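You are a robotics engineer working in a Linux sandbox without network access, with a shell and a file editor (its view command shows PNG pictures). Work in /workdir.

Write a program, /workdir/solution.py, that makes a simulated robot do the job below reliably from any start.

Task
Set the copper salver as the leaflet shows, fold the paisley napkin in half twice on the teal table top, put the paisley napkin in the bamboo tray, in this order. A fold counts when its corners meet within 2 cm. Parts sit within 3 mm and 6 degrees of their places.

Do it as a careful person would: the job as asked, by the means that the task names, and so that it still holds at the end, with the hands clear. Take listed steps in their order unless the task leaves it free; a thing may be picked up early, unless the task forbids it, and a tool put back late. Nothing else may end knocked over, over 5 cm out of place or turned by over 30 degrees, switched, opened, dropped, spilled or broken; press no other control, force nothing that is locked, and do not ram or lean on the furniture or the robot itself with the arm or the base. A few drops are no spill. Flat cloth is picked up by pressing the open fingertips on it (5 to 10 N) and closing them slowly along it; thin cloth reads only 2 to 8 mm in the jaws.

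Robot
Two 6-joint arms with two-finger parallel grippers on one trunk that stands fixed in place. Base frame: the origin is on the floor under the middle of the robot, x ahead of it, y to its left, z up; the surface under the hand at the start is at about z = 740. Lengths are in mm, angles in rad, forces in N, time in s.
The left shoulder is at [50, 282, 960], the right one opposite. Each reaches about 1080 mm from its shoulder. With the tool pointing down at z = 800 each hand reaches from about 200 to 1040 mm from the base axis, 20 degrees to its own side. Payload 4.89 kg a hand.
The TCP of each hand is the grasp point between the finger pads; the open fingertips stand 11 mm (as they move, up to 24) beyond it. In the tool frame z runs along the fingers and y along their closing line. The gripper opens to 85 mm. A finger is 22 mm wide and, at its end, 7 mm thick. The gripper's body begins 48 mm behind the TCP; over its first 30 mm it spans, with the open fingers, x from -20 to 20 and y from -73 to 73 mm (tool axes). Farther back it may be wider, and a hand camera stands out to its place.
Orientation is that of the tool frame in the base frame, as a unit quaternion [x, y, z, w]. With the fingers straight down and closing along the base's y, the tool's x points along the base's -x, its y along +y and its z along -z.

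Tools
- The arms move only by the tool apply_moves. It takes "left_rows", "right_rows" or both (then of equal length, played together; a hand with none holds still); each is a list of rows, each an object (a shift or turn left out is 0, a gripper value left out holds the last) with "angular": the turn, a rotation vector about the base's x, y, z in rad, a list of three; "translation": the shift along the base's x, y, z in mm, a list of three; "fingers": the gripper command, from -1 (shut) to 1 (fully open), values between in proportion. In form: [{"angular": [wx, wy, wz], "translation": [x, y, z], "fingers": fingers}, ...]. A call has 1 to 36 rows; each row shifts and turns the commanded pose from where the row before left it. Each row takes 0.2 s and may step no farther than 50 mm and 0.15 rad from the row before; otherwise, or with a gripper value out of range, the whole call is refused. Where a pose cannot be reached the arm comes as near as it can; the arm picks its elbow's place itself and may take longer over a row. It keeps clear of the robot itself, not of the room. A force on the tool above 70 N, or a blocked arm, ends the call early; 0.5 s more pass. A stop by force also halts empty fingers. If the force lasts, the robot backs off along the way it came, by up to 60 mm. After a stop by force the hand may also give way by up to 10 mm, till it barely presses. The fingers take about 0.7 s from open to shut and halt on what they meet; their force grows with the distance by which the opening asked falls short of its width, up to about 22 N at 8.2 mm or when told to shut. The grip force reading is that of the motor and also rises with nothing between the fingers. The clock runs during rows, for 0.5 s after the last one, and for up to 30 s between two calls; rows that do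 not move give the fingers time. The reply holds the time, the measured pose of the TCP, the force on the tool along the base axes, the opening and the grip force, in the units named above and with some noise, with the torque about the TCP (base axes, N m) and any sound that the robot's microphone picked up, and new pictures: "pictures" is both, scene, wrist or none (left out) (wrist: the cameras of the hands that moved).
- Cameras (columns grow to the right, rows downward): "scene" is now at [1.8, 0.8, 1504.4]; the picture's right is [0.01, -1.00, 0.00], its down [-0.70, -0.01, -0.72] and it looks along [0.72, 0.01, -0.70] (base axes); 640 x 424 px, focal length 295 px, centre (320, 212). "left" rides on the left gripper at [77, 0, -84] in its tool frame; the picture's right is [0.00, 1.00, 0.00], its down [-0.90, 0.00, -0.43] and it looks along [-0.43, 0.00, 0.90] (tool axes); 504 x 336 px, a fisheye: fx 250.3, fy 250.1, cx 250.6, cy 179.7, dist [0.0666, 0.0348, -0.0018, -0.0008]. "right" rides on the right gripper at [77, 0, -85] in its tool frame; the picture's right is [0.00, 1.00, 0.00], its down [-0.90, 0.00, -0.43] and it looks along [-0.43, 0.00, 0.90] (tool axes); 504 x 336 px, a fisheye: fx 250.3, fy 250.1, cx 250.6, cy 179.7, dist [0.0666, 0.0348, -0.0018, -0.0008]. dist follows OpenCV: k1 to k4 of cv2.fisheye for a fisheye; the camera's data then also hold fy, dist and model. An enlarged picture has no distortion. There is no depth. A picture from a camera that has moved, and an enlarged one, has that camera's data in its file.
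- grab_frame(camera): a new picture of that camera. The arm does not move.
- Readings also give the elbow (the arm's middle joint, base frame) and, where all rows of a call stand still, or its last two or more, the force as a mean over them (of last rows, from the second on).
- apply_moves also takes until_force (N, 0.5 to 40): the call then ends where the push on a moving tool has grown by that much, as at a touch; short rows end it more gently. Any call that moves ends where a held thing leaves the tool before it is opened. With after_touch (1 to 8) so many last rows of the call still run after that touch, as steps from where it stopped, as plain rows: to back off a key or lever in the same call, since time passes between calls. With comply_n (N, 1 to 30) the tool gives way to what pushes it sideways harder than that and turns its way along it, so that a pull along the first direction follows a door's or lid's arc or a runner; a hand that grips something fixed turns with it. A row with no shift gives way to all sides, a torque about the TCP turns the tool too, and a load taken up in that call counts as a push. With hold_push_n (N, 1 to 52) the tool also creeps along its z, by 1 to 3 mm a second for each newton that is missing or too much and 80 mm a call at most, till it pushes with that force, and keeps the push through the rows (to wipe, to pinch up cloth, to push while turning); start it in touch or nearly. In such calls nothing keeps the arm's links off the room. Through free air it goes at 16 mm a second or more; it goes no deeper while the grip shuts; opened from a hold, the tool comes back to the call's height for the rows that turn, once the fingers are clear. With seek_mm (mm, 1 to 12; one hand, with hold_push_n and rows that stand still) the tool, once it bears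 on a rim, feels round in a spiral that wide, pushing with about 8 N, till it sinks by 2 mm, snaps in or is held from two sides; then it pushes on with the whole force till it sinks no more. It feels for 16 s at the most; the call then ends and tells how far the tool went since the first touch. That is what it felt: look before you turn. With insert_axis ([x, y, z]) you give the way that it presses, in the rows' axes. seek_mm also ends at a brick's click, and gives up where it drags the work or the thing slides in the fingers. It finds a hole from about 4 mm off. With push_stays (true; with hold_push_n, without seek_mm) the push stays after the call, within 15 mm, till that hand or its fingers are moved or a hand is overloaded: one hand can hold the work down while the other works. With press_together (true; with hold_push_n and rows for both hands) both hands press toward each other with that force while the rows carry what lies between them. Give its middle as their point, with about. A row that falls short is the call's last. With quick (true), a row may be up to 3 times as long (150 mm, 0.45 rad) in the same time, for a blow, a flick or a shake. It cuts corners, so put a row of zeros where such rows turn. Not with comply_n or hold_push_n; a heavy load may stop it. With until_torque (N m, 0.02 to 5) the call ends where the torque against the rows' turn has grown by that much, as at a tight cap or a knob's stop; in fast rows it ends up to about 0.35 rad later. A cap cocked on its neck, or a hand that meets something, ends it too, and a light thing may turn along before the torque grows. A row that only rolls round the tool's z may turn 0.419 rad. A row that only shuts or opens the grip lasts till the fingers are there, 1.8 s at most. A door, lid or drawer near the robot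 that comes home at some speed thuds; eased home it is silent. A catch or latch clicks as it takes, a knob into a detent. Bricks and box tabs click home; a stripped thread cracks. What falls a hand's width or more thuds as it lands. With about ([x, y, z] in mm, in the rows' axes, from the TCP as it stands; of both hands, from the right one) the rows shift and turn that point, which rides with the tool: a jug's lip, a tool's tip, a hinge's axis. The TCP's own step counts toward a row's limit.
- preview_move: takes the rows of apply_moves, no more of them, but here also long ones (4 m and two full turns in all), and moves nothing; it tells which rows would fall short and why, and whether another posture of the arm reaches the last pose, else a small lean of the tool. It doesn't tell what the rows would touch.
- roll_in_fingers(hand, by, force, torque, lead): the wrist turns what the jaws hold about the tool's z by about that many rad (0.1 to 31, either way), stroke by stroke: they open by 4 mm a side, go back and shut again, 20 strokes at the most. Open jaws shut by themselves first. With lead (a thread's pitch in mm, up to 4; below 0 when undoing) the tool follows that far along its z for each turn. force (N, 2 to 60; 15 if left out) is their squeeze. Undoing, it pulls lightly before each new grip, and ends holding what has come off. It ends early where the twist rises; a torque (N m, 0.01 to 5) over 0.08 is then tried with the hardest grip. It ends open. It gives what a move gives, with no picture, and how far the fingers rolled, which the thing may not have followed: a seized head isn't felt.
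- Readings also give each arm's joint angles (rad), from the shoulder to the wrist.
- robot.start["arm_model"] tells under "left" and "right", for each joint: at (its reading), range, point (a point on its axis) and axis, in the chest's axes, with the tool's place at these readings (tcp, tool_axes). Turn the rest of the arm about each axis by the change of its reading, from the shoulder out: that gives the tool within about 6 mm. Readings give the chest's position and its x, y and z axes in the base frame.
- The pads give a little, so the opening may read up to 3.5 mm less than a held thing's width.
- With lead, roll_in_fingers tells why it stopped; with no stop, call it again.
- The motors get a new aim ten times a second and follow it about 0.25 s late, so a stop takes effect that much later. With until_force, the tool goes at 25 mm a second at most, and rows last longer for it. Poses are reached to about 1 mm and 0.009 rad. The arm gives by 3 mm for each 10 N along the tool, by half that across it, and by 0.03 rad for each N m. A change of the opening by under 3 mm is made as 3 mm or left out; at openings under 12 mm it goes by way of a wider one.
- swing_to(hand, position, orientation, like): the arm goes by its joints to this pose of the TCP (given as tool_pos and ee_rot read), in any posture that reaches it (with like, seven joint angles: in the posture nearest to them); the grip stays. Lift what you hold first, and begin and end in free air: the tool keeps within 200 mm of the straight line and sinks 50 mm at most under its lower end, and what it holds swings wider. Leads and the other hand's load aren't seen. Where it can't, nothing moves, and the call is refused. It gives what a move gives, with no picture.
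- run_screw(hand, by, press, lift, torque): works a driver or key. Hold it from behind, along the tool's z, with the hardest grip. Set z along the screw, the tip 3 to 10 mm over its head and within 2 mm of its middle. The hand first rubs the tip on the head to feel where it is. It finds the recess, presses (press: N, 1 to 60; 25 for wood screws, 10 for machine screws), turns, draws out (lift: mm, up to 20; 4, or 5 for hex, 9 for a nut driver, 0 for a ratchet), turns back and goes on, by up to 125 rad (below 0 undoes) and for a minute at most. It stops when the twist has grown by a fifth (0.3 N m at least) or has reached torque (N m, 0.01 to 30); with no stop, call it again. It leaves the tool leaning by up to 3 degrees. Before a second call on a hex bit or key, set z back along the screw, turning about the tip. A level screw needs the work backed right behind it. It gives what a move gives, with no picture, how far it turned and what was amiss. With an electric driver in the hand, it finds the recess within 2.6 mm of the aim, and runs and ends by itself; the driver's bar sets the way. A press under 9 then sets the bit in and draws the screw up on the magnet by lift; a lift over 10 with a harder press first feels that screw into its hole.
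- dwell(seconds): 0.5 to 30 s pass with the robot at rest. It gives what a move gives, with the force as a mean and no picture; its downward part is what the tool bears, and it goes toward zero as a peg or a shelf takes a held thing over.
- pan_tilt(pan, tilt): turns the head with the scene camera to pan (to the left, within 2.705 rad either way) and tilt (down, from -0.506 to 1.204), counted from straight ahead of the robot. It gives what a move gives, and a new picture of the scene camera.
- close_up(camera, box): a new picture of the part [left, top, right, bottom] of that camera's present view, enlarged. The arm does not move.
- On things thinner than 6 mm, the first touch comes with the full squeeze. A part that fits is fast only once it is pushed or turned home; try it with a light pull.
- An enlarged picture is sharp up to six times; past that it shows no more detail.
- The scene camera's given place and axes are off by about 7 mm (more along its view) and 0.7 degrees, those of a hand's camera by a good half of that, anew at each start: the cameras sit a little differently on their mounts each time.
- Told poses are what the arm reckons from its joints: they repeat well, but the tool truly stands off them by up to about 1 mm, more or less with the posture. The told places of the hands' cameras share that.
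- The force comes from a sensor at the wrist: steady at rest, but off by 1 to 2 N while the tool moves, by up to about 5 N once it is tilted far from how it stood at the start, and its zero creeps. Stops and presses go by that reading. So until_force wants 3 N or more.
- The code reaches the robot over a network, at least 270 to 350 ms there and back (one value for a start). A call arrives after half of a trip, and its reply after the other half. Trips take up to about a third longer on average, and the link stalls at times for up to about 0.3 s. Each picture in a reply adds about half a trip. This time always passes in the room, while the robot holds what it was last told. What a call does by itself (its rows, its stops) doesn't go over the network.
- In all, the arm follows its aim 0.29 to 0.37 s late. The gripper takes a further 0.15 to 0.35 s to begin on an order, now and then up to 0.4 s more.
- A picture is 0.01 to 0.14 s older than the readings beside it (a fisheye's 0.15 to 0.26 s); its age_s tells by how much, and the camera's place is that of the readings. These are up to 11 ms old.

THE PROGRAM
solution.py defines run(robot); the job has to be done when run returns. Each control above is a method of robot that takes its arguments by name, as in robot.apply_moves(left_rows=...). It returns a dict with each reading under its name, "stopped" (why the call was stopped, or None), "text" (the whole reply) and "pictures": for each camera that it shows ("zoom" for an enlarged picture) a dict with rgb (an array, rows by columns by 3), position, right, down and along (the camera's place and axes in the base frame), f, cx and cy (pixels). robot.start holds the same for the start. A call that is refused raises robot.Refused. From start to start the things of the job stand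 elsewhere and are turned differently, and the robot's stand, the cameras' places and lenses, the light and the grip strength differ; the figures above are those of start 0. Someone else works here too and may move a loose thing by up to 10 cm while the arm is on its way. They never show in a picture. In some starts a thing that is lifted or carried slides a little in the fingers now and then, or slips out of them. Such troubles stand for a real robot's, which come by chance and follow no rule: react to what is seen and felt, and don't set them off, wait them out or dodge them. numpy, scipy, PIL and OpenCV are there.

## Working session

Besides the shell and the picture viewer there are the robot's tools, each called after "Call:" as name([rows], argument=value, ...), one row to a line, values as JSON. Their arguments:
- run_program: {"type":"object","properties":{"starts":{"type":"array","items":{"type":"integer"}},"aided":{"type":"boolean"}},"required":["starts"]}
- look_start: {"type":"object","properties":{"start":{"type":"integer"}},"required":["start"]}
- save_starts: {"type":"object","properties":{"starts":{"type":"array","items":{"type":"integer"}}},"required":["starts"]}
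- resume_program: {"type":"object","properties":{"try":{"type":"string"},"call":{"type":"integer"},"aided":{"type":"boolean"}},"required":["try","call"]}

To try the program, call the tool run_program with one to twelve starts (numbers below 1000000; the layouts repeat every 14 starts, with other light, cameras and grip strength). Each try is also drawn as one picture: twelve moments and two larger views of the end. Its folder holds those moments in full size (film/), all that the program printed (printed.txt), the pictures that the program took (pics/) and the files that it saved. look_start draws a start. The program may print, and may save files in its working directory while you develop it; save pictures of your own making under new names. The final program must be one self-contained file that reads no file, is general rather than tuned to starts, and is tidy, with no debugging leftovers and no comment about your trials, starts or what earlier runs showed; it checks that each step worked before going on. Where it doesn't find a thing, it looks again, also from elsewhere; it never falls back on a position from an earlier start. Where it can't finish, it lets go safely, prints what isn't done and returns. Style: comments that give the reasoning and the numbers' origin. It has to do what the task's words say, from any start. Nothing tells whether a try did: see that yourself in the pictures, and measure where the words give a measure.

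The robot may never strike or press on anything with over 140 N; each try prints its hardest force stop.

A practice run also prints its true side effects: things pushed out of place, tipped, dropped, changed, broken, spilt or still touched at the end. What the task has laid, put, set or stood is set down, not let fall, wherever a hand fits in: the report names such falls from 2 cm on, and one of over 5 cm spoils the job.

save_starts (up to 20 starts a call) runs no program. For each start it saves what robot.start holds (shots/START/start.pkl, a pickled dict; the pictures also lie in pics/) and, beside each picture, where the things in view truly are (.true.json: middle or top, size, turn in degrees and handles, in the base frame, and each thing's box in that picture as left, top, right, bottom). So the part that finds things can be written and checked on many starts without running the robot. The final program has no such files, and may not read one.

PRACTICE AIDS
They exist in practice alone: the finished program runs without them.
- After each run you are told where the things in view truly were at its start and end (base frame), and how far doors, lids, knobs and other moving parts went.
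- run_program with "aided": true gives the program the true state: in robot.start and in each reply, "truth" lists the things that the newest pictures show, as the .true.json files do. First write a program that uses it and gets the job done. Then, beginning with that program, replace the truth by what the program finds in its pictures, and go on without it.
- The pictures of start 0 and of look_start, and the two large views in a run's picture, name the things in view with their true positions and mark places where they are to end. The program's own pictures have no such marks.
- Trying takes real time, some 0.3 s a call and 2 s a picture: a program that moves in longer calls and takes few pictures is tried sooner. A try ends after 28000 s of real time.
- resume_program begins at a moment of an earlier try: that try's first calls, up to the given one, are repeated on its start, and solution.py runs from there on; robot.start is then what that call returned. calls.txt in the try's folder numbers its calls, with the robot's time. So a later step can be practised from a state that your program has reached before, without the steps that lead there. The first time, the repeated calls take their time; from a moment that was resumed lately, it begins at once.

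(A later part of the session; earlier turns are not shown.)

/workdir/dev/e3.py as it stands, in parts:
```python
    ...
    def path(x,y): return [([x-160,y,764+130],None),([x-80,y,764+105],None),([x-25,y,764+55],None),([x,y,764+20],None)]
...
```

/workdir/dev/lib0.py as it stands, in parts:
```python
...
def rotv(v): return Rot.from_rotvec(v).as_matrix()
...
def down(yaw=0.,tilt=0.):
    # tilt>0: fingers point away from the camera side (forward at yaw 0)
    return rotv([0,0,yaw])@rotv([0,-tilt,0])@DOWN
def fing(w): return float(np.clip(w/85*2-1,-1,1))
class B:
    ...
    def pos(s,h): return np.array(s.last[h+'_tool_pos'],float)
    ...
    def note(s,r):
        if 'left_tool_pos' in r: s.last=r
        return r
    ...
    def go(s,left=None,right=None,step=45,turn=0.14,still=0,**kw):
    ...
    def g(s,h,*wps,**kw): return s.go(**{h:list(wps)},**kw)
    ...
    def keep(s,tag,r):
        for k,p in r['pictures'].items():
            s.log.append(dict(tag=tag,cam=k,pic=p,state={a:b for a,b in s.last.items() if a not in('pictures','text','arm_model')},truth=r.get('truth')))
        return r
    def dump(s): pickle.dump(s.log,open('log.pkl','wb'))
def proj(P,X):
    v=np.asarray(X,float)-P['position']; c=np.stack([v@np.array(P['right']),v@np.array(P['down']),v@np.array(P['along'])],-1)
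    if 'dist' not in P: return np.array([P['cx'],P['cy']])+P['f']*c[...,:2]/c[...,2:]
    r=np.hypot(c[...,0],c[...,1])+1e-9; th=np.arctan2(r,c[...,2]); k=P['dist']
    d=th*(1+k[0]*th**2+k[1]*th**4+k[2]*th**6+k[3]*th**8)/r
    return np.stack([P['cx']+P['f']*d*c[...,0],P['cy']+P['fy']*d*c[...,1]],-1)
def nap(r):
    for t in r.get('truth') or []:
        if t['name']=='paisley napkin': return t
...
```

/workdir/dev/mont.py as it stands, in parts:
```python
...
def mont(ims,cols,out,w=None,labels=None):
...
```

View /workdir/m0.png

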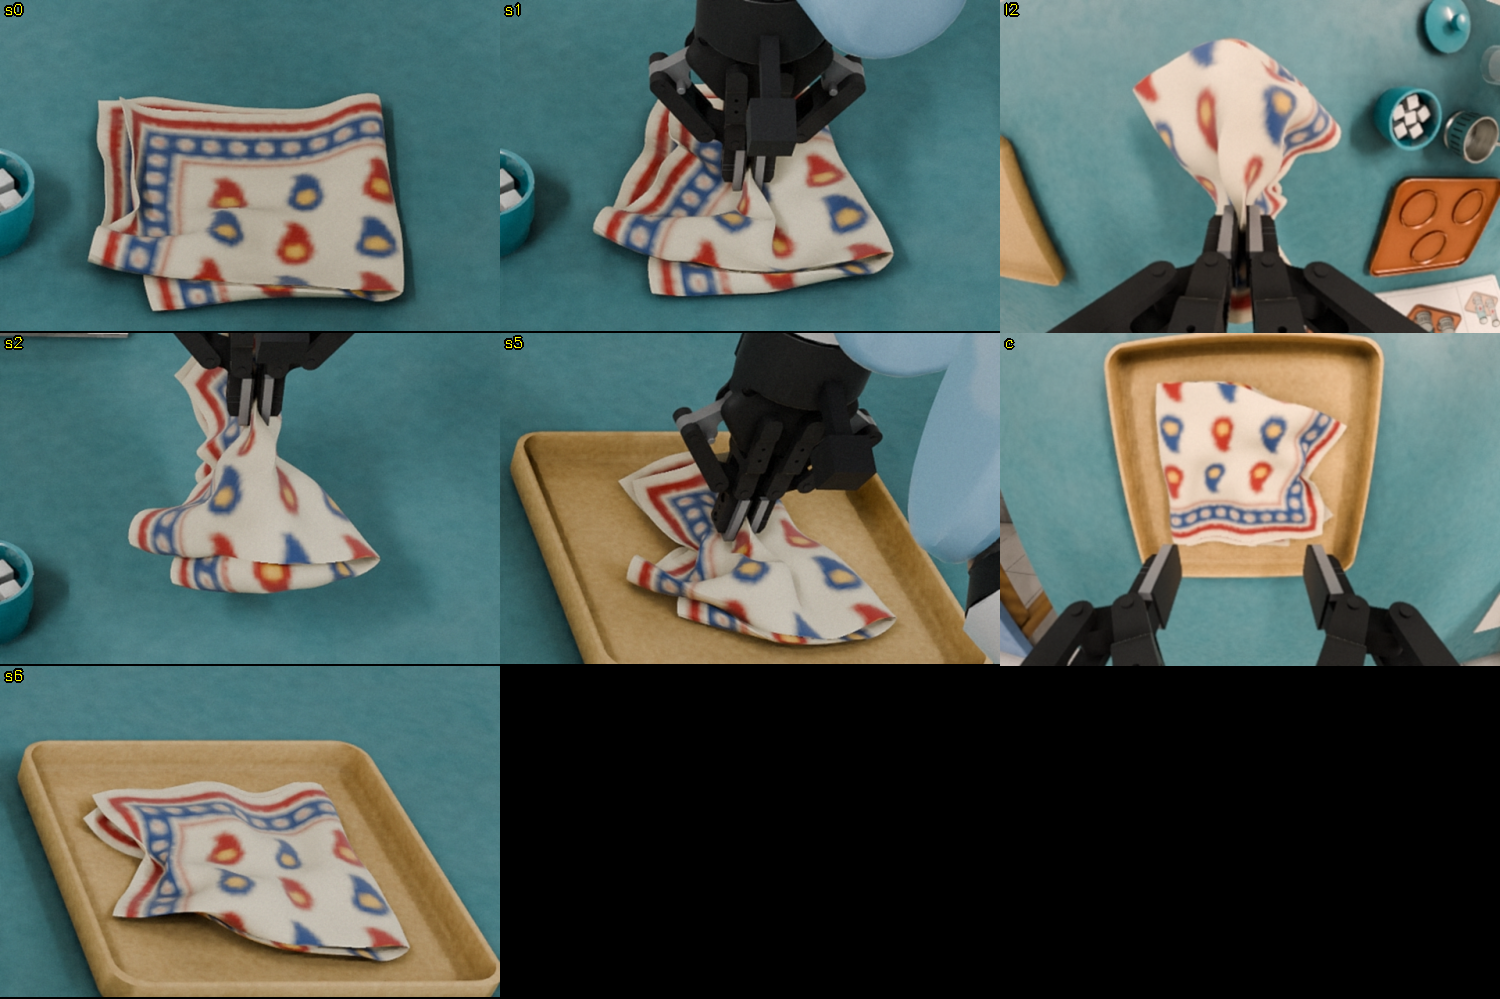

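```bash
cd /workdir; cat > dev/cl.py <<'E'
STARTS={545.4:0,626.3:1,693.0:2,544.4:3,674.4:4,684.9:5,595.9:6,395.5:7,631.7:8,720.2:9,683.9:10,652.7:11,576.5:12,512.9:13}
def snap(b,tag,c,h=200):
    P=b.P0; u=proj(P,c); k=h*P['f']/np.linalg.norm(np.array(c)-P['position'])
    r=b.keep(tag,b.r.close_up(camera='scene',box=[int(u[0]-k),int(u[1]-k*.66),int(u[0]+k),int(u[1]+k*.66)]))
    t=nap(r)
    if t is None:
        for cam in('right','left'):
            t=t or nap(b.r.grab_frame(camera=cam))
    C=np.array(t['own_corners'])
    print('#',tag,C.astype(int).tolist(),'top',t['top_z'],'open',t['lies_open'],'d03 %.0f d12 %.0f max %.0f'%(np.linalg.norm(C[0]-C[3]),np.linalg.norm(C[1]-C[2]),max(np.linalg.norm(a-c) for a in C for c in C)))
    return C
def unit(v): return np.array(v,float)/np.linalg.norm(v)
def P3(p,z): return np.array([p[0],p[1],z])
def pinch(b,hs,w0,push=7,dw=5):
    b.note(b.r.apply_moves(**{h+'_rows':[{'translation':[0,0,0]}]*4 for h in hs},hold_push_n=push))
    z=[b.pos(h)[2] for h in hs]
    rows=[{'fingers':fing(w)} for w in np.arange(w0-dw,12,-dw)]+[{'fingers':-1}]
    b.note(b.r.apply_moves(**{h+'_rows':rows for h in hs},hold_push_n=push))
    print('  pinch',[(z[i],b.pos(h)[2],b.last[h+'_width'],b.last[h+'_contact_force'][2]) for i,h in enumerate(hs)])
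def fold1(b,C,edge,V):
    u=unit((C[3]+C[2]-C[0]-C[1])[:2]); v=np.array([-u[1],u[0]]); a=np.arctan2(u[1],u[0])
    W=V.get('W1',30); a1=V.get('a1',16); b1=V.get('b1',16)
    L=C[0,:2]+a1*u-b1*v; R=C[1,:2]+a1*u+b1*v
    b.go(left=[(P3(L,900),down(a-np.pi/2),W),(P3(L,772),None)],right=[(P3(R,900),down(a+np.pi/2),W),(P3(R,772),None)],still=1)
    pinch(b,['left','right'],W)
    back=max(0,min(C[0,0],C[1,0])+171-(edge+35))
    def both(pts,**k): return b.go(left=[(P3(L+s*u,z),None) for s,z in pts],right=[(P3(R+s*u,z),None) for s,z in pts],**k)
    both([(0,790),(-back*.3,830),(-back+70,870)],step=15,still=1)
    D=snap(b,'drag',P3((C[0]+C[2])/2-[100,0,0],760),260)
    d1=V.get('d1',34)
    Le=D[3,:2]-d1*u-b1*v; Re=D[2,:2]-d1*u+b1*v
    def both(pts,**k): return b.go(left=[(P3(Le+s*u,z),None) for s,z in pts],right=[(P3(Re+s*u,z),None) for s,z in pts],**k)
    zr=V.get('z1',771)
    both([(-140,764+125),(-70,764+100),(-20,764+50),(0,764+20),(0,zr)],step=15,still=1)
    wo=V.get('o1',20)
    b.go(left=[(None,None,wo)],right=[(None,None,wo)],still=1)
    f=V.get('f1',0)
    both([(f,zr+25),(f,880)],step=15)
    b.go(left=[([550,400,1000],down(0))],right=[([550,-450,1000],down(0))])
    return snap(b,'fold1',P3((D[2]+D[3])/2-[85,0,0],750),230),u,v,a
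def fold2(b,C,u,v,a,V):
    A=(C[0]+C[3])[:2]/2-80*u; Z=(C[1]+C[2])[:2]/2-80*u
    h='left' if A[1]+Z[1]>0 else 'right'
    W=V.get('W2',30); a2=V.get('a2',14); d2=V.get('d2',34); off=V.get('off2',0)
    p=A-a2*v+off*u
    b.g(h,(P3(p,900),down(a),W),(P3(p,775),None),still=1)
    pinch(b,[h],W)
    e=Z+d2*v+off*u+V.get('back2',0)*v
    t=V.get('t2',0)
    Rt=lambda k: rotv(np.r_[u,0]*t*k)@down(a)
    zr=V.get('z2',774); H=V.get('H2',125)
    b.g(h,(P3(p-10*v,805),None),(P3(p-60*v,764+H*.75),None),(P3(e+140*v,764+H),Rt(.3)),(P3(e+70*v,764+H*.8),Rt(.7)),(P3(e+20*v,764+45),Rt(1)),(P3(e,zr+10),None),(P3(e,zr),None),step=15,still=1)
    print('  held',b.last[h+'_width'])
    b.g(h,(None,None,V.get('o2',24)),still=1)
    f=V.get('f2',0)
    b.g(h,(P3(e-f*v,zr+30),None),(P3(e-f*v,880),down(a)),step=15)
    b.g(h,([550,400 if h=='left' else -500,1000],down(0)))
    return snap(b,'fold2',P3(Z+85*v,750),150)
def carry(b,C,u,v,a,T,V):
    h='right'; kind=V.get('k3','edge'); W=V.get('W3',40); a3=V.get('a3',26)
    K=C[:,:2].mean(0); ty=np.radians((T['yaw']+45)%90-45); tu=np.array([np.cos(ty),np.sin(ty)]); tv=np.array([-tu[1],tu[0]]); tc=np.array(T['top'][:2])
    du=V.get('u3',80)
    rot={'edge':0,'spine':np.pi/2,'diag':np.pi/4,'dspine':np.pi*.75}[kind]
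    p=K-du*u+a3*v
    b.g(h,(P3(p,900),down(a+rot),W),(P3(p,778),None),still=1)
    pinch(b,[h],W)
    e=tc+(83-du)*tu-(83-a3+V.get('over3',5))*tv
    H=V.get('H3',60)
    s=e+215*tv
    if V.get('hang'):
        b.g(h,(P3(p-20*v,830),None),(P3(p-30*v,990),None),(P3(e+120*tv,990),down(ty+rot)),(P3(e+120*tv,940),None),(P3(e+70*tv,860),None),(P3(e+20*tv,800),None),(P3(e,782),None),step=15,still=1)
    else:
        b.g(h,(P3(p,764+H),None),(P3(s,764+H),down(ty+rot)),(P3(e+30*tv,764+H),None),(P3(e,790),None),(P3(e,782),None),step=15,still=1)
    print('  held',b.last[h+'_width'])
    snap(b,'laid',P3(tc,760),190)
    if V.get('spread',1):
        rows=[{'translation':[0,0,0]}]*3+[{'fingers':fing(w)} for w in np.arange(16,W+1,6)]+[{'fingers':fing(W)}]
        b.note(b.r.apply_moves(right_rows=rows,hold_push_n=3))
    else: b.g(h,(None,None,28),still=1)
    b.g(h,(P3(e,880),None),step=15)
    b.g(h,([500,-600,1000],down(0)))
    return snap(b,'end',P3(tc,750),190)
def run(robot):
    b=B(robot); b.P0=robot.start['pictures']['scene']
    n=STARTS[robot.start['left_tool_pos'][0]]; V=VAR[n]; print('variant',n,V)
    tr={t['name']:t for t in robot.start['truth']}
    C=np.array(tr['paisley napkin']['own_corners']); edge=tr['teal table top']['top'][0]-365
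    try:
        C,u,v,a=fold1(b,C,edge,V)
        C=fold2(b,C,u,v,a,V)
        carry(b,C,u,v,a,tr['guest basket'],V)
    finally: b.dump()
E
cat > dev/var.py <<'E'
VAR={0:dict(),
 1:dict(W2=22,a2=10,d2=26,k3='spine',W3=44,a3=20),
 2:dict(W2=40,a2=22,d2=40,t2=0.5,k3='diag',W3=40,u3=28,a3=28),
 4:dict(W2=30,a2=6,d2=22,t2=-0.5,k3='edge',hang=1),
 5:dict(W1=22,a1=10,d1=24,W2=30,a2=14,f2=25,k3='spine',W3=50,a3=25,u3=50),
 6:dict(f1=20,off2=30,k3='edge',W3=44,a3=30,u3=30),
}
E
cat dev/lib0.py dev/var.py dev/cl.py > solution.py
```

```text
(no output)
```

Call:
run_program(starts=[0,1,2,4,5,6], aided=true)

```text
start 0: the program ran to its end; ended at 80 s after 28 calls; force stops 1, the hardest at 70 N; side effects: none; picture: runs/009_start0/film.png
truly, at the start (base frame, mm): glass holder middle [730.0, 412.0, 760.0], turned 16.0 degrees; guest glass middle [853.0, 381.0, 780.0], turned 100.0 degrees; glass holder middle [740.0, 170.0, 760.0], turned 85.0 degrees; guest glass middle [657.0, 194.0, 780.0], turned -88.0 degrees; sugar pot middle [726.0, 67.0, 760.0], turned 111.0 degrees; sugar pot lid middle [628.0, 111.0, 755.0], turned 106.0 degrees; paisley napkin middle [830.0, -179.0, 740.0], its own corners [[651.0, -4.0, 741.0], [658.0, -347.0, 741.0], [1000.0, -347.0, 741.0], [993.0, -3.0, 741.0]], 100% lying open; teal table top top [963.0, -150.0, 740.0], turned -90.0 degrees; guest basket top [866.0, -507.0, 745.0], turned -89.0 degrees; copper salver middle [878.0, 180.0, 746.0], turned -90.0 degrees
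truly, at the end (base frame, mm): glass holder middle [730.0, 412.0, 760.0], turned 16.0 degrees; guest glass middle [853.0, 381.0, 780.0], turned 100.0 degrees; glass holder middle [740.0, 170.0, 760.0], turned 85.0 degrees; guest glass middle [657.0, 194.0, 780.0], turned -88.0 degrees; sugar pot middle [729.0, 60.0, 769.0], turned 96.0 degrees; sugar pot lid middle [628.0, 111.0, 755.0], turned 106.0 degrees; paisley napkin middle [880.0, -412.0, 759.0], its own corners [[923.0, -412.0, 751.0], [807.0, -406.0, 747.0], [949.0, -352.0, 741.0], [946.0, -274.0, 742.0]], 33% lying open; teal table top top [963.0, -150.0, 740.0], turned -90.0 degrees; guest basket top [866.0, -507.0, 745.0], turned -89.0 degrees
variant 0 {}
  pinch [(np.float64(764.0), np.float64(764.8), 1.7, 5.9), (np.float64(764.5), np.float64(764.9), 0.0, 6.0)]
# drag [[548, -5, 843], [574, -296, 732], [904, -254, 741], [807, 75, 741]] top 855.0 open 0.89 d03 290 d12 333 max 446
# fold1 [[779, 74, 747], [572, -180, 736], [885, -259, 741], [809, 75, 741]] top 774.0 open 0.65 d03 31 d12 323 max 350
STOP stopped in row 17 (right hand): the force on the tool passed its limit at 70 N (the readings are from after the stop); the commanded pose is now the measured one
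  pinch [(np.float64(817.8), np.float64(821.2), 0.0, 8.1)]
STOP stopped in row 5 (right hand): the held thing left the tool; the commanded pose is now the measured one
  held 0.0
# fold2 [[779, 75, 748], [572, -180, 736], [885, -259, 741], [809, 75, 741]] top 774.0 open 0.65 d03 31 d12 323 max 350
  pinch [(np.float64(767.9), np.float64(765.9), 1.1, 6.4)]
  held 1.1
# laid [[905, -424, 752], [808, -411, 746], [949, -352, 741], [946, -273, 743]] top 793.0 open 0.31 d03 157 d12 153 max 195
# end [[923, -412, 751], [807, -406, 747], [949, -352, 741], [946, -274, 742]] top 791.0 open 0.33 d03 140 d12 152 max 192

start 1: the program ran to its end; ended at 80 s after 28 calls; force stops 0; side effects: none; picture: runs/009_start1/film.png
truly, at the start (base frame, mm): glass holder middle [898.0, 386.0, 760.0], turned 142.0 degrees; guest glass middle [674.0, 375.0, 780.0], turned -159.0 degrees; glass holder middle [738.0, 134.0, 760.0], turned 89.0 degrees; guest glass middle [645.0, 181.0, 780.0], turned 70.0 degrees; sugar pot middle [747.0, 46.0, 760.0], turned -88.0 degrees; sugar pot lid middle [646.0, 69.0, 755.0], turned -104.0 degrees; paisley napkin middle [814.0, -178.0, 740.0], its own corners [[626.0, -13.0, 741.0], [652.0, -355.0, 741.0], [993.0, -336.0, 741.0], [966.0, 5.0, 741.0]], 100% lying open; teal table top top [963.0, -150.0, 740.0], turned -90.0 degrees; guest basket top [765.0, -528.0, 745.0], turned -79.0 degrees; copper salver middle [878.0, 180.0, 746.0], turned -90.0 degrees; bamboo tray middle [765.0, -528.0, 754.0], turned -79.0 degrees
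truly, at the end (base frame, mm): glass holder middle [898.0, 386.0, 760.0], turned 142.0 degrees; guest glass middle [674.0, 375.0, 780.0], turned -159.0 degrees; glass holder middle [738.0, 134.0, 760.0], turned 89.0 degrees; guest glass middle [645.0, 181.0, 780.0], turned 70.0 degrees; sugar pot middle [747.0, 46.0, 760.0], turned -88.0 degrees; sugar pot lid middle [646.0, 69.0, 755.0], turned -104.0 degrees; paisley napkin middle [775.0, -512.0, 755.0], its own corners [[748.0, -451.0, 752.0], [799.0, -486.0, 748.0], [817.0, -399.0, 767.0], [706.0, -413.0, 787.0]], 27% lying open; teal table top top [963.0, -150.0, 740.0], turned -90.0 degrees; guest basket top [765.0, -528.0, 745.0], turned -79.0 degrees; bamboo tray middle [765.0, -528.0, 754.0], turned -79.0 degrees
variant 1 {'W2': 22, 'a2': 10, 'd2': 26, 'k3': 'spine', 'W3': 44, 'a3': 20}
  pinch [(np.float64(764.8), np.float64(765.8), 1.1, 7.1), (np.float64(763.9), np.float64(764.6), 1.5, 8.1)]
# drag [[549, -18, 840], [557, -337, 827], [835, -353, 741], [820, -12, 741]] top 857.0 open 0.86 d03 289 d12 291 max 451
# fold1 [[779, -17, 746], [775, -349, 743], [836, -353, 741], [816, -12, 741]] top 760.0 open 0.51 d03 38 d12 61 max 342
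  pinch [(np.float64(765.0), np.float64(764.7), 0.0, 5.3)]
  held 0.0
# fold2 [[775, -12, 749], [773, -344, 743], [835, -350, 741], [816, -8, 741]] top 760.0 open 0.5 d03 42 d12 62 max 343
  pinch [(np.float64(766.7), np.float64(764.6), 1.5, 6.1)]
  held 1.5
# laid [[747, -452, 756], [799, -486, 747], [817, -399, 768], [706, -412, 788]] top 788.0 open 0.24 d03 66 d12 91 max 126
# end [[748, -451, 752], [799, -486, 748], [817, -399, 767], [706, -413, 787]] top 787.0 open 0.27 d03 67 d12 91 max 124

start 2: the program ran to its end; ended at 116 s after 28 calls; force stops 0; side effects: none; picture: runs/009_start2/film.png
truly, at the start (base frame, mm): glass holder middle [760.0, 402.0, 760.0], turned 39.0 degrees; guest glass middle [638.0, 257.0, 780.0], turned 109.0 degrees; glass holder middle [730.0, 264.0, 760.0], turned 115.0 degrees; guest glass middle [718.0, 495.0, 780.0], turned 66.0 degrees; sugar pot middle [729.0, 101.0, 760.0], turned -82.0 degrees; sugar pot lid middle [637.0, 122.0, 755.0], turned -25.0 degrees; paisley napkin middle [826.0, -108.0, 740.0], its own corners [[644.0, 64.0, 741.0], [658.0, -280.0, 741.0], [999.0, -272.0, 741.0], [985.0, 71.0, 741.0]], 100% lying open; teal table top top [963.0, -100.0, 740.0], turned -90.0 degrees; guest basket top [911.0, -446.0, 745.0], turned -105.0 degrees; copper salver middle [878.0, 230.0, 746.0], turned -90.0 degrees
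truly, at the end (base frame, mm): glass holder middle [760.0, 402.0, 760.0], turned 39.0 degrees; guest glass middle [638.0, 257.0, 780.0], turned 109.0 degrees; glass holder middle [730.0, 264.0, 760.0], turned 115.0 degrees; guest glass middle [718.0, 495.0, 780.0], turned 66.0 degrees; sugar pot middle [727.0, 110.0, 769.0], turned -95.0 degrees; sugar pot lid middle [637.0, 122.0, 755.0], turned -25.0 degrees; paisley napkin middle [751.0, -55.0, 745.0], its own corners [[836.0, 77.0, 753.0], [644.0, -183.0, 744.0], [882.0, -229.0, 741.0], [826.0, 108.0, 741.0]], 58% lying open; teal table top top [963.0, -100.0, 740.0], turned -90.0 degrees; guest basket top [911.0, -445.0, 745.0], turned -105.0 degrees
variant 2 {'W2': 40, 'a2': 22, 'd2': 40, 't2': 0.5, 'k3': 'diag', 'W3': 40, 'u3': 28, 'a3': 28}
  pinch [(np.float64(764.7), np.float64(765.2), 1.9, 7.0), (np.float64(764.8), np.float64(765.1), 0.0, 7.4)]
# drag [[547, 61, 842], [571, -225, 722], [897, -203, 741], [803, 112, 741]] top 852.0 open 0.84 d03 280 d12 327 max 450
# fold1 [[815, 91, 755], [648, -180, 743], [884, -211, 741], [806, 121, 741]] top 781.0 open 0.57 d03 34 d12 238 max 341
  pinch [(np.float64(781.0), np.float64(788.8), 33.6, 5.4)]
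  held 33.6
# fold2 [[824, 86, 754], [648, -180, 743], [884, -211, 741], [811, 121, 741]] top 778.0 open 0.58 d03 40 d12 238 max 342
  pinch [(np.float64(765.4), np.float64(765.6), 0.0, 6.7)]
  held 0.0
# laid [[836, 77, 753], [644, -183, 744], [882, -229, 741], [826, 108, 741]] top 768.0 open 0.58 d03 35 d12 242 max 343
# end [[836, 77, 753], [644, -183, 744], [882, -229, 741], [826, 108, 741]] top 768.0 open 0.58 d03 35 d12 242 max 343

start 4: the program ran to its end; ended at 92 s after 28 calls; force stops 0; side effects: none; picture: runs/009_start4/film.png
truly, at the start (base frame, mm): glass holder middle [809.0, 417.0, 760.0], turned -174.0 degrees; guest glass middle [634.0, 338.0, 780.0], turned -35.0 degrees; glass holder middle [749.0, 235.0, 760.0], turned 101.0 degrees; guest glass middle [668.0, 218.0, 780.0], turned -112.0 degrees; sugar pot middle [744.0, 107.0, 760.0], turned 123.0 degrees; sugar pot lid middle [642.0, 70.0, 755.0], turned -75.0 degrees; paisley napkin middle [855.0, -157.0, 740.0], its own corners [[676.0, 18.0, 741.0], [684.0, -325.0, 741.0], [1025.0, -325.0, 741.0], [1018.0, 19.0, 741.0]], 100% lying open; teal table top top [963.0, -150.0, 740.0], turned -90.0 degrees; guest basket top [893.0, -513.0, 745.0], turned -103.0 degrees; copper salver middle [878.0, 180.0, 746.0], turned -90.0 degrees
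truly, at the end (base frame, mm): glass holder middle [809.0, 417.0, 760.0], turned -174.0 degrees; guest glass middle [634.0, 338.0, 780.0], turned -35.0 degrees; glass holder middle [749.0, 235.0, 760.0], turned 101.0 degrees; guest glass middle [668.0, 218.0, 780.0], turned -112.0 degrees; sugar pot middle [744.0, 107.0, 760.0], turned 123.0 degrees; sugar pot lid middle [642.0, 70.0, 755.0], turned -75.0 degrees; paisley napkin middle [908.0, -531.0, 757.0], its own corners [[945.0, -458.0, 750.0], [934.0, -500.0, 746.0], [962.0, -414.0, 755.0], [989.0, -482.0, 746.0]], 21% lying open; teal table top top [963.0, -150.0, 740.0], turned -90.0 degrees; guest basket top [893.0, -513.0, 745.0], turned -103.0 degrees
variant 4 {'W2': 30, 'a2': 6, 'd2': 22, 't2': -0.5, 'k3': 'edge', 'hang': 1}
  pinch [(np.float64(764.7), np.float64(765.4), 4.5, 7.3), (np.float64(764.7), np.float64(765.5), 1.8, 6.3)]
# drag [[547, 12, 838], [555, -323, 842], [821, -340, 741], [820, 4, 741]] top 848.0 open 0.87 d03 290 d12 285 max 456
# fold1 [[773, -6, 748], [773, -341, 749], [827, -343, 741], [811, -1, 741]] top 760.0 open 0.51 d03 39 d12 55 max 342
  pinch [(np.float64(765.7), np.float64(766.0), 0.0, 5.6)]
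  held 0.0
# fold2 [[772, 7, 748], [768, -328, 748], [823, -331, 741], [812, 12, 741]] top 760.0 open 0.5 d03 41 d12 56 max 343
  pinch [(np.float64(766.6), np.float64(765.8), 2.4, 6.3)]
  held 2.4
# laid [[942, -459, 750], [934, -500, 746], [960, -415, 753], [987, -483, 746]] top 791.0 open 0.19 d03 51 d12 89 max 89
# end [[945, -458, 750], [934, -500, 746], [962, -414, 755], [989, -482, 746]] top 789.0 open 0.21 d03 50 d12 91 max 91

start 5: the program ran to its end; ended at 88 s after 28 calls; force stops 0; side effects: none; picture: runs/009_start5/film.png
truly, at the start (base frame, mm): glass holder middle [881.0, 468.0, 760.0], turned 50.0 degrees; guest glass middle [641.0, 350.0, 780.0], turned -92.0 degrees; glass holder middle [733.0, 305.0, 760.0], turned 88.0 degrees; guest glass middle [659.0, 516.0, 780.0], turned 135.0 degrees; sugar pot middle [742.0, 187.0, 760.0], turned -117.0 degrees; sugar pot lid middle [635.0, 200.0, 755.0], turned -88.0 degrees; paisley napkin middle [858.0, -87.0, 740.0], its own corners [[676.0, 85.0, 741.0], [690.0, -259.0, 741.0], [1031.0, -251.0, 741.0], [1017.0, 92.0, 741.0]], 100% lying open; teal table top top [963.0, -50.0, 740.0], turned -90.0 degrees; guest basket top [783.0, -419.0, 745.0], turned -91.0 degrees; copper salver middle [878.0, 280.0, 746.0], turned -90.0 degrees; bamboo tray middle [783.0, -419.0, 754.0], turned -91.0 degrees
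truly, at the end (base frame, mm): glass holder middle [881.0, 468.0, 760.0], turned 50.0 degrees; guest glass middle [641.0, 350.0, 780.0], turned -92.0 degrees; glass holder middle [733.0, 305.0, 760.0], turned 88.0 degrees; guest glass middle [659.0, 516.0, 780.0], turned 135.0 degrees; sugar pot middle [742.0, 187.0, 760.0], turned -117.0 degrees; sugar pot lid middle [635.0, 200.0, 755.0], turned -88.0 degrees; paisley napkin middle [841.0, -408.0, 753.0], its own corners [[785.0, -307.0, 746.0], [720.0, -341.0, 746.0], [928.0, -306.0, 741.0], [921.0, -283.0, 759.0]], 41% lying open; teal table top top [963.0, -50.0, 740.0], turned -90.0 degrees; guest basket top [783.0, -419.0, 745.0], turned -91.0 degrees; bamboo tray middle [783.0, -419.0, 754.0], turned -91.0 degrees; copper salver middle [878.0, 280.0, 746.0], turned -90.0 degrees
variant 5 {'W1': 22, 'a1': 10, 'd1': 24, 'W2': 30, 'a2': 14, 'f2': 25, 'k3': 'spine', 'W3': 50, 'a3': 25, 'u3': 50}
  pinch [(np.float64(765.1), np.float64(765.5), 5.6, 6.6), (np.float64(765.4), np.float64(765.5), 0.0, 8.0)]
STOP stopped in row 3 (left hand): the held thing left the tool; the commanded pose is now the measured one
# drag [[673, 84, 741], [686, -258, 741], [1027, -250, 741], [1011, 94, 741]] top 742.0 open 1.0 d03 338 d12 341 max 487
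# fold1 [[673, 84, 741], [686, -258, 741], [1027, -250, 741], [1011, 94, 741]] top 742.0 open 1.0 d03 338 d12 341 max 487
  pinch [(np.float64(765.1), np.float64(765.8), 5.6, 7.5)]
STOP stopped in row 3 (right hand): the held thing left the tool; the commanded pose is now the measured one
  held 0.0
# fold2 [[675, 91, 741], [682, -247, 741], [1022, -246, 741], [1012, 98, 741]] top 742.0 open 1.0 d03 337 d12 340 max 484
  pinch [(np.float64(766.8), np.float64(765.7), 4.8, 7.2)]
  held 2.0
# laid [[784, -306, 746], [719, -340, 746], [927, -306, 741], [920, -283, 760]] top 774.0 open 0.4 d03 139 d12 211 max 211
# end [[785, -307, 746], [720, -341, 746], [928, -306, 741], [921, -283, 759]] top 774.0 open 0.41 d03 139 d12 211 max 211

start 6: the program ran to its end; ended at 87 s after 28 calls; force stops 0; side effects: none; picture: runs/009_start6/film.png
truly, at the start (base frame, mm): glass holder middle [686.0, 448.0, 760.0], turned 107.0 degrees; guest glass middle [783.0, 547.0, 780.0], turned 114.0 degrees; glass holder middle [751.0, 348.0, 760.0], turned 87.0 degrees; guest glass middle [631.0, 284.0, 780.0], turned -144.0 degrees; sugar pot middle [748.0, 164.0, 760.0], turned -95.0 degrees; sugar pot lid middle [658.0, 193.0, 755.0], turned -97.0 degrees; paisley napkin middle [788.0, -70.0, 740.0], its own corners [[606.0, 102.0, 741.0], [620.0, -241.0, 741.0], [961.0, -235.0, 741.0], [947.0, 109.0, 741.0]], 100% lying open; teal table top top [963.0, -50.0, 740.0], turned -90.0 degrees; guest basket top [875.0, -435.0, 745.0], turned -82.0 degrees; copper salver middle [878.0, 280.0, 746.0], turned -90.0 degrees; bamboo tray middle [875.0, -435.0, 754.0], turned -82.0 degrees
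truly, at the end (base frame, mm): glass holder middle [686.0, 448.0, 760.0], turned 107.0 degrees; guest glass middle [783.0, 547.0, 780.0], turned 114.0 degrees; glass holder middle [751.0, 348.0, 760.0], turned 87.0 degrees; guest glass middle [631.0, 284.0, 780.0], turned -144.0 degrees; sugar pot middle [748.0, 164.0, 760.0], turned -95.0 degrees; sugar pot lid middle [658.0, 193.0, 755.0], turned -97.0 degrees; paisley napkin middle [920.0, -346.0, 760.0], its own corners [[972.0, -360.0, 768.0], [860.0, -357.0, 755.0], [849.0, -255.0, 741.0], [958.0, -196.0, 741.0]], 41% lying open; teal table top top [963.0, -50.0, 740.0], turned -90.0 degrees; guest basket top [875.0, -435.0, 745.0], turned -82.0 degrees; copper salver middle [878.0, 280.0, 746.0], turned -90.0 degrees
variant 6 {'f1': 20, 'off2': 30, 'k3': 'edge', 'W3': 44, 'a3': 30, 'u3': 30}
  pinch [(np.float64(764.2), np.float64(765.1), 1.6, 6.2), (np.float64(764.5), np.float64(765.1), 1.2, 6.5)]
# drag [[548, 100, 842], [532, -220, 834], [827, -243, 741], [819, 101, 741]] top 861.0 open 0.87 d03 289 d12 310 max 454
# fold1 [[783, 96, 754], [756, -224, 742], [828, -244, 741], [816, 99, 741]] top 761.0 open 0.49 d03 36 d12 75 max 343
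  pinch [(np.float64(764.9), np.float64(765.2), 0.0, 8.0)]
STOP stopped in row 3 (right hand): the held thing left the tool; the commanded pose is now the measured one
  held 0.0
# fold2 [[782, 105, 755], [757, -215, 742], [830, -234, 741], [814, 108, 741]] top 761.0 open 0.49 d03 35 d12 75 max 343
  pinch [(np.float64(766.5), np.float64(765.6), 1.6, 7.7)]
  held 1.6
# laid [[968, -376, 756], [860, -359, 756], [849, -255, 741], [958, -196, 741]] top 802.0 open 0.42 d03 181 d12 106 max 191
# end [[972, -360, 768], [860, -357, 755], [849, -255, 741], [958, -196, 741]] top 795.0 open 0.41 d03 167 d12 104 max 189
```

```bash
cd /workdir; cat > dev/multi.py <<'E'
import sys,re,glob,pickle,numpy as np
sys.path.insert(0,'dev'); from mont import mont
ims=[];lab=[]
for d in sorted(glob.glob('runs/'+sys.argv[1]+'*'),key=lambda s:(s[:8],int(s.split('start')[1]))):
    try: L=pickle.load(open(d+'/log.pkl','rb'))
    except Exception as e: print(d,e); continue
    for l in L:
        if re.search(sys.argv[2],l['tag']): ims.append(np.ascontiguousarray(l['pic']['rgb'][:,:,::-1])); lab.append(d.split('start')[1]+' '+l['tag'])
mont(ims,int(sys.argv[3]),'m0.png',int(sys.argv[4]),lab)
E
python3 dev/multi.py 009 'drag|fold1' 4 380
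```

```text
(no output)
```

View /workdir/m0.png

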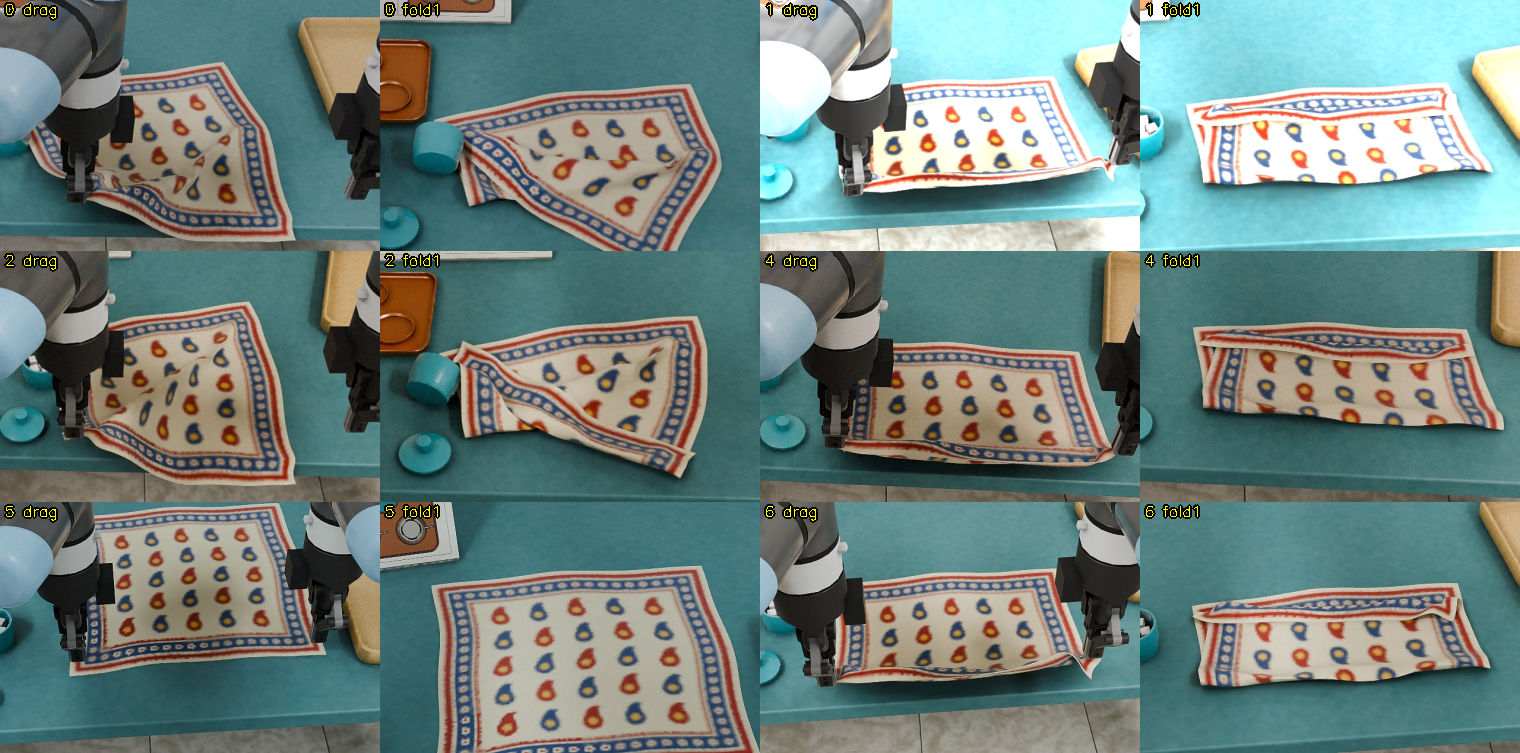

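```bash
cd /workdir; python3 - <<'E'
s=open('dev/cl.py').read()
head=s[:s.index('def pinch(')]
open('dev/clh.py','w').write(head+'''
def pinch(b,hs,w0,push=7,dw=4,shift=None,w1=8):
    b.note(b.r.apply_moves(**{h+'_rows':[{'translation':[0,0,0]}]*4 for h in hs},hold_push_n=push))
    ws=list(np.arange(w0-dw,12,-dw))+[0]; a={}
    for h in hs:
        d=np.zeros(3) if shift is None else P3(shift[h],0); prev=w0; rows=[]
        for w in ws:
            rows.append({'fingers':fing(w),'translation':(d*(prev-w)/2).tolist()}); prev=w
        a[h+'_rows']=rows+[{'fingers':-1}]*3
    b.note(b.r.apply_moves(**a,hold_push_n=push))
    print('  pinch',[b.last[h+'_width'] for h in hs])
''')
E
cat > dev/f1.py <<'E'
def fold1(b,C,edge,V):
    u=unit((C[3]+C[2]-C[0]-C[1])[:2]); v=np.array([-u[1],u[0]]); a=np.arctan2(u[1],u[0])
    W=V['W']; g=np.radians(V['g']); H={'left':(1,0,3),'right':(-1,1,2)}
    G={};R0={};sh={}
    for h,(s,i,j) in H.items():
        G[h]=C[i,:2]+V['pu']*u-s*V['pv']*v
        R0[h]=down(a+s*(np.pi/2-g)*-1) if V['g']<=90 else down(a+s*(g-np.pi/2))
        d=np.cos(g)*u-s*np.sin(g)*v
        R0[h]=down(a-s*(np.pi/2+g)+(s*np.pi if V['g']>20 else 0))
        if V.get('lean'): R0[h]=rotv(np.cross(P3(d,0),[0,0,1])*V['lean'])@R0[h]
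        sh[h]=d*(1 if V['g']<=90 else 0)
    b.go(**{h:[(P3(G[h],900),R0[h],W),(P3(G[h],772),None)] for h in H},still=1)
    pinch(b,list(H),W,shift=sh)
    back=max(0,min(C[0,0],C[1,0])+171-(edge+35))
    G={h:b.pos(h)[:2]-H[h][0]*v*V.get('in',0) for h in H}
    R1={h:rotv([0,0,-H[h][0]*np.radians(V.get('tw',0))])@R0[h] for h in H}
    b.go(**{h:[(P3(G[h]+s*u,z),None) for s,z in [(0,790),(-back*.3,830),(-back+70,870)]] for h in H},step=15,still=1)
    D=snap(b,'drag',P3((C[0]+C[2])/2-[100,0,0],760),260)
    E={h:D[H[h][2],:2]-V['eu']*u-H[h][0]*v*((C[H[h][1],:2]-G[h])@v*H[h][0]) for h in H}
    zr=764+V.get('z',8)
    b.go(**{h:[(P3(E[h]+s*u,z),R1[h]) for s,z in [(-140,764+125),(-70,764+100),(-20,764+50),(-max(0,zr-780)*.2,zr)]] for h in H},step=15,still=1,pictures='wrist')
    b.keep('held',b.last)
    b.go(**{h:[(None,None,V.get('o',60))] for h in H},still=2)
    if V.get('comb'):
        b.go(**{h:[(P3(E[h],762+V['comb']),None),(P3(E[h]+u*70,762+V['comb']),None)] for h in H},step=8)
    b.go(**{h:[(b.pos(h)+[0,0,90],None)] for h in H},step=15)
    b.go(left=[([550,400,1000],down(0))],right=[([550,-450,1000],down(0))])
    return snap(b,'fold1',P3((D[2]+D[3])/2-[85,0,0],750),230),u,v,a
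def run(robot):
    b=B(robot); b.P0=robot.start['pictures']['scene']
    n=STARTS[robot.start['left_tool_pos'][0]]; V=VAR[n]; print('variant',n,V)
    tr={t['name']:t for t in robot.start['truth']}
    C=np.array(tr['paisley napkin']['own_corners']); edge=tr['teal table top']['top'][0]-365
    try: fold1(b,C,edge,V)
    finally: b.dump()
E
cat > dev/var.py <<'E'
VAR={0:dict(g=0,W=34,pu=26,pv=16,eu=43),
 1:dict(g=0,W=34,pu=26,pv=16,eu=43,z=35),
 2:dict(g=0,W=34,pu=26,pv=16,eu=43,comb=5),
 4:dict(g=90,W=34,pu=13,pv=26,eu=22),
 5:dict(g=90,W=34,pu=13,pv=26,eu=22,tw=90),
 6:dict(g=90,W=34,pu=6,pv=26,eu=15,z=20),
 7:dict(g=45,W=36,pu=20,pv=20,eu=32),
 8:dict(g=45,W=36,pu=20,pv=20,eu=32,tw=90),
 9:dict(g=135,W=32,pu=20,pv=20,eu=26),
 11:dict(g=135,W=32,pu=20,pv=20,eu=26,tw=90),
 12:dict(g=0,W=34,pu=14,pv=16,eu=31,lean=0.05,z=15),
 13:dict(g=90,W=34,pu=11,pv=14,eu=20,lean=0.05,z=15),
}
E
cat dev/lib0.py dev/var.py dev/clh.py dev/f1.py > solution.py; python3 - <<'E'
import sys; sys.path.insert(0,'/workdir')
from solution import *
for gd in (0,45,90,135):
  for s in(1,-1):
    g=np.radians(gd); u=np.array([1,0.]);v=np.array([0,1.]); d=np.cos(g)*u-s*np.sin(g)*v
    R=down(-s*(np.pi/2+g)+(s*np.pi if gd>20 else 0)); print(gd,s,d.round(2),R[:,1].round(2),'cam',R[:,0].round(2),(rotv(np.cross(P3(d,0),[0,0,1])*.05)@P3(d,0)).round(2))
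E
```

```text
0 1 [1. 0.] [1. 0. 0.] cam [-0.  1.  0.] [1.   0.   0.05]
0 -1 [1. 0.] [-1.  0.  0.] cam [-0. -1.  0.] [1.   0.   0.05]
45 1 [ 0.71 -0.71] [-0.71  0.71  0.  ] cam [-0.71 -0.71  0.  ] [ 0.71 -0.71  0.05]
45 -1 [0.71 0.71] [0.71 0.71 0.  ] cam [-0.71  0.71  0.  ] [0.71 0.71 0.05]
90 1 [ 0. -1.] [0. 1. 0.] cam [-1.  0.  0.] [ 0.   -1.    0.05]
90 -1 [0. 1.] [0. 1. 0.] cam [-1.  0.  0.] [0.   1.   0.05]
135 1 [-0.71 -0.71] [0.71 0.71 0.  ] cam [-0.71  0.71  0.  ] [-0.71 -0.71  0.05]
135 -1 [-0.71  0.71] [-0.71  0.71  0.  ] cam [-0.71 -0.71  0.  ] [-0.71  0.71  0.05]
```

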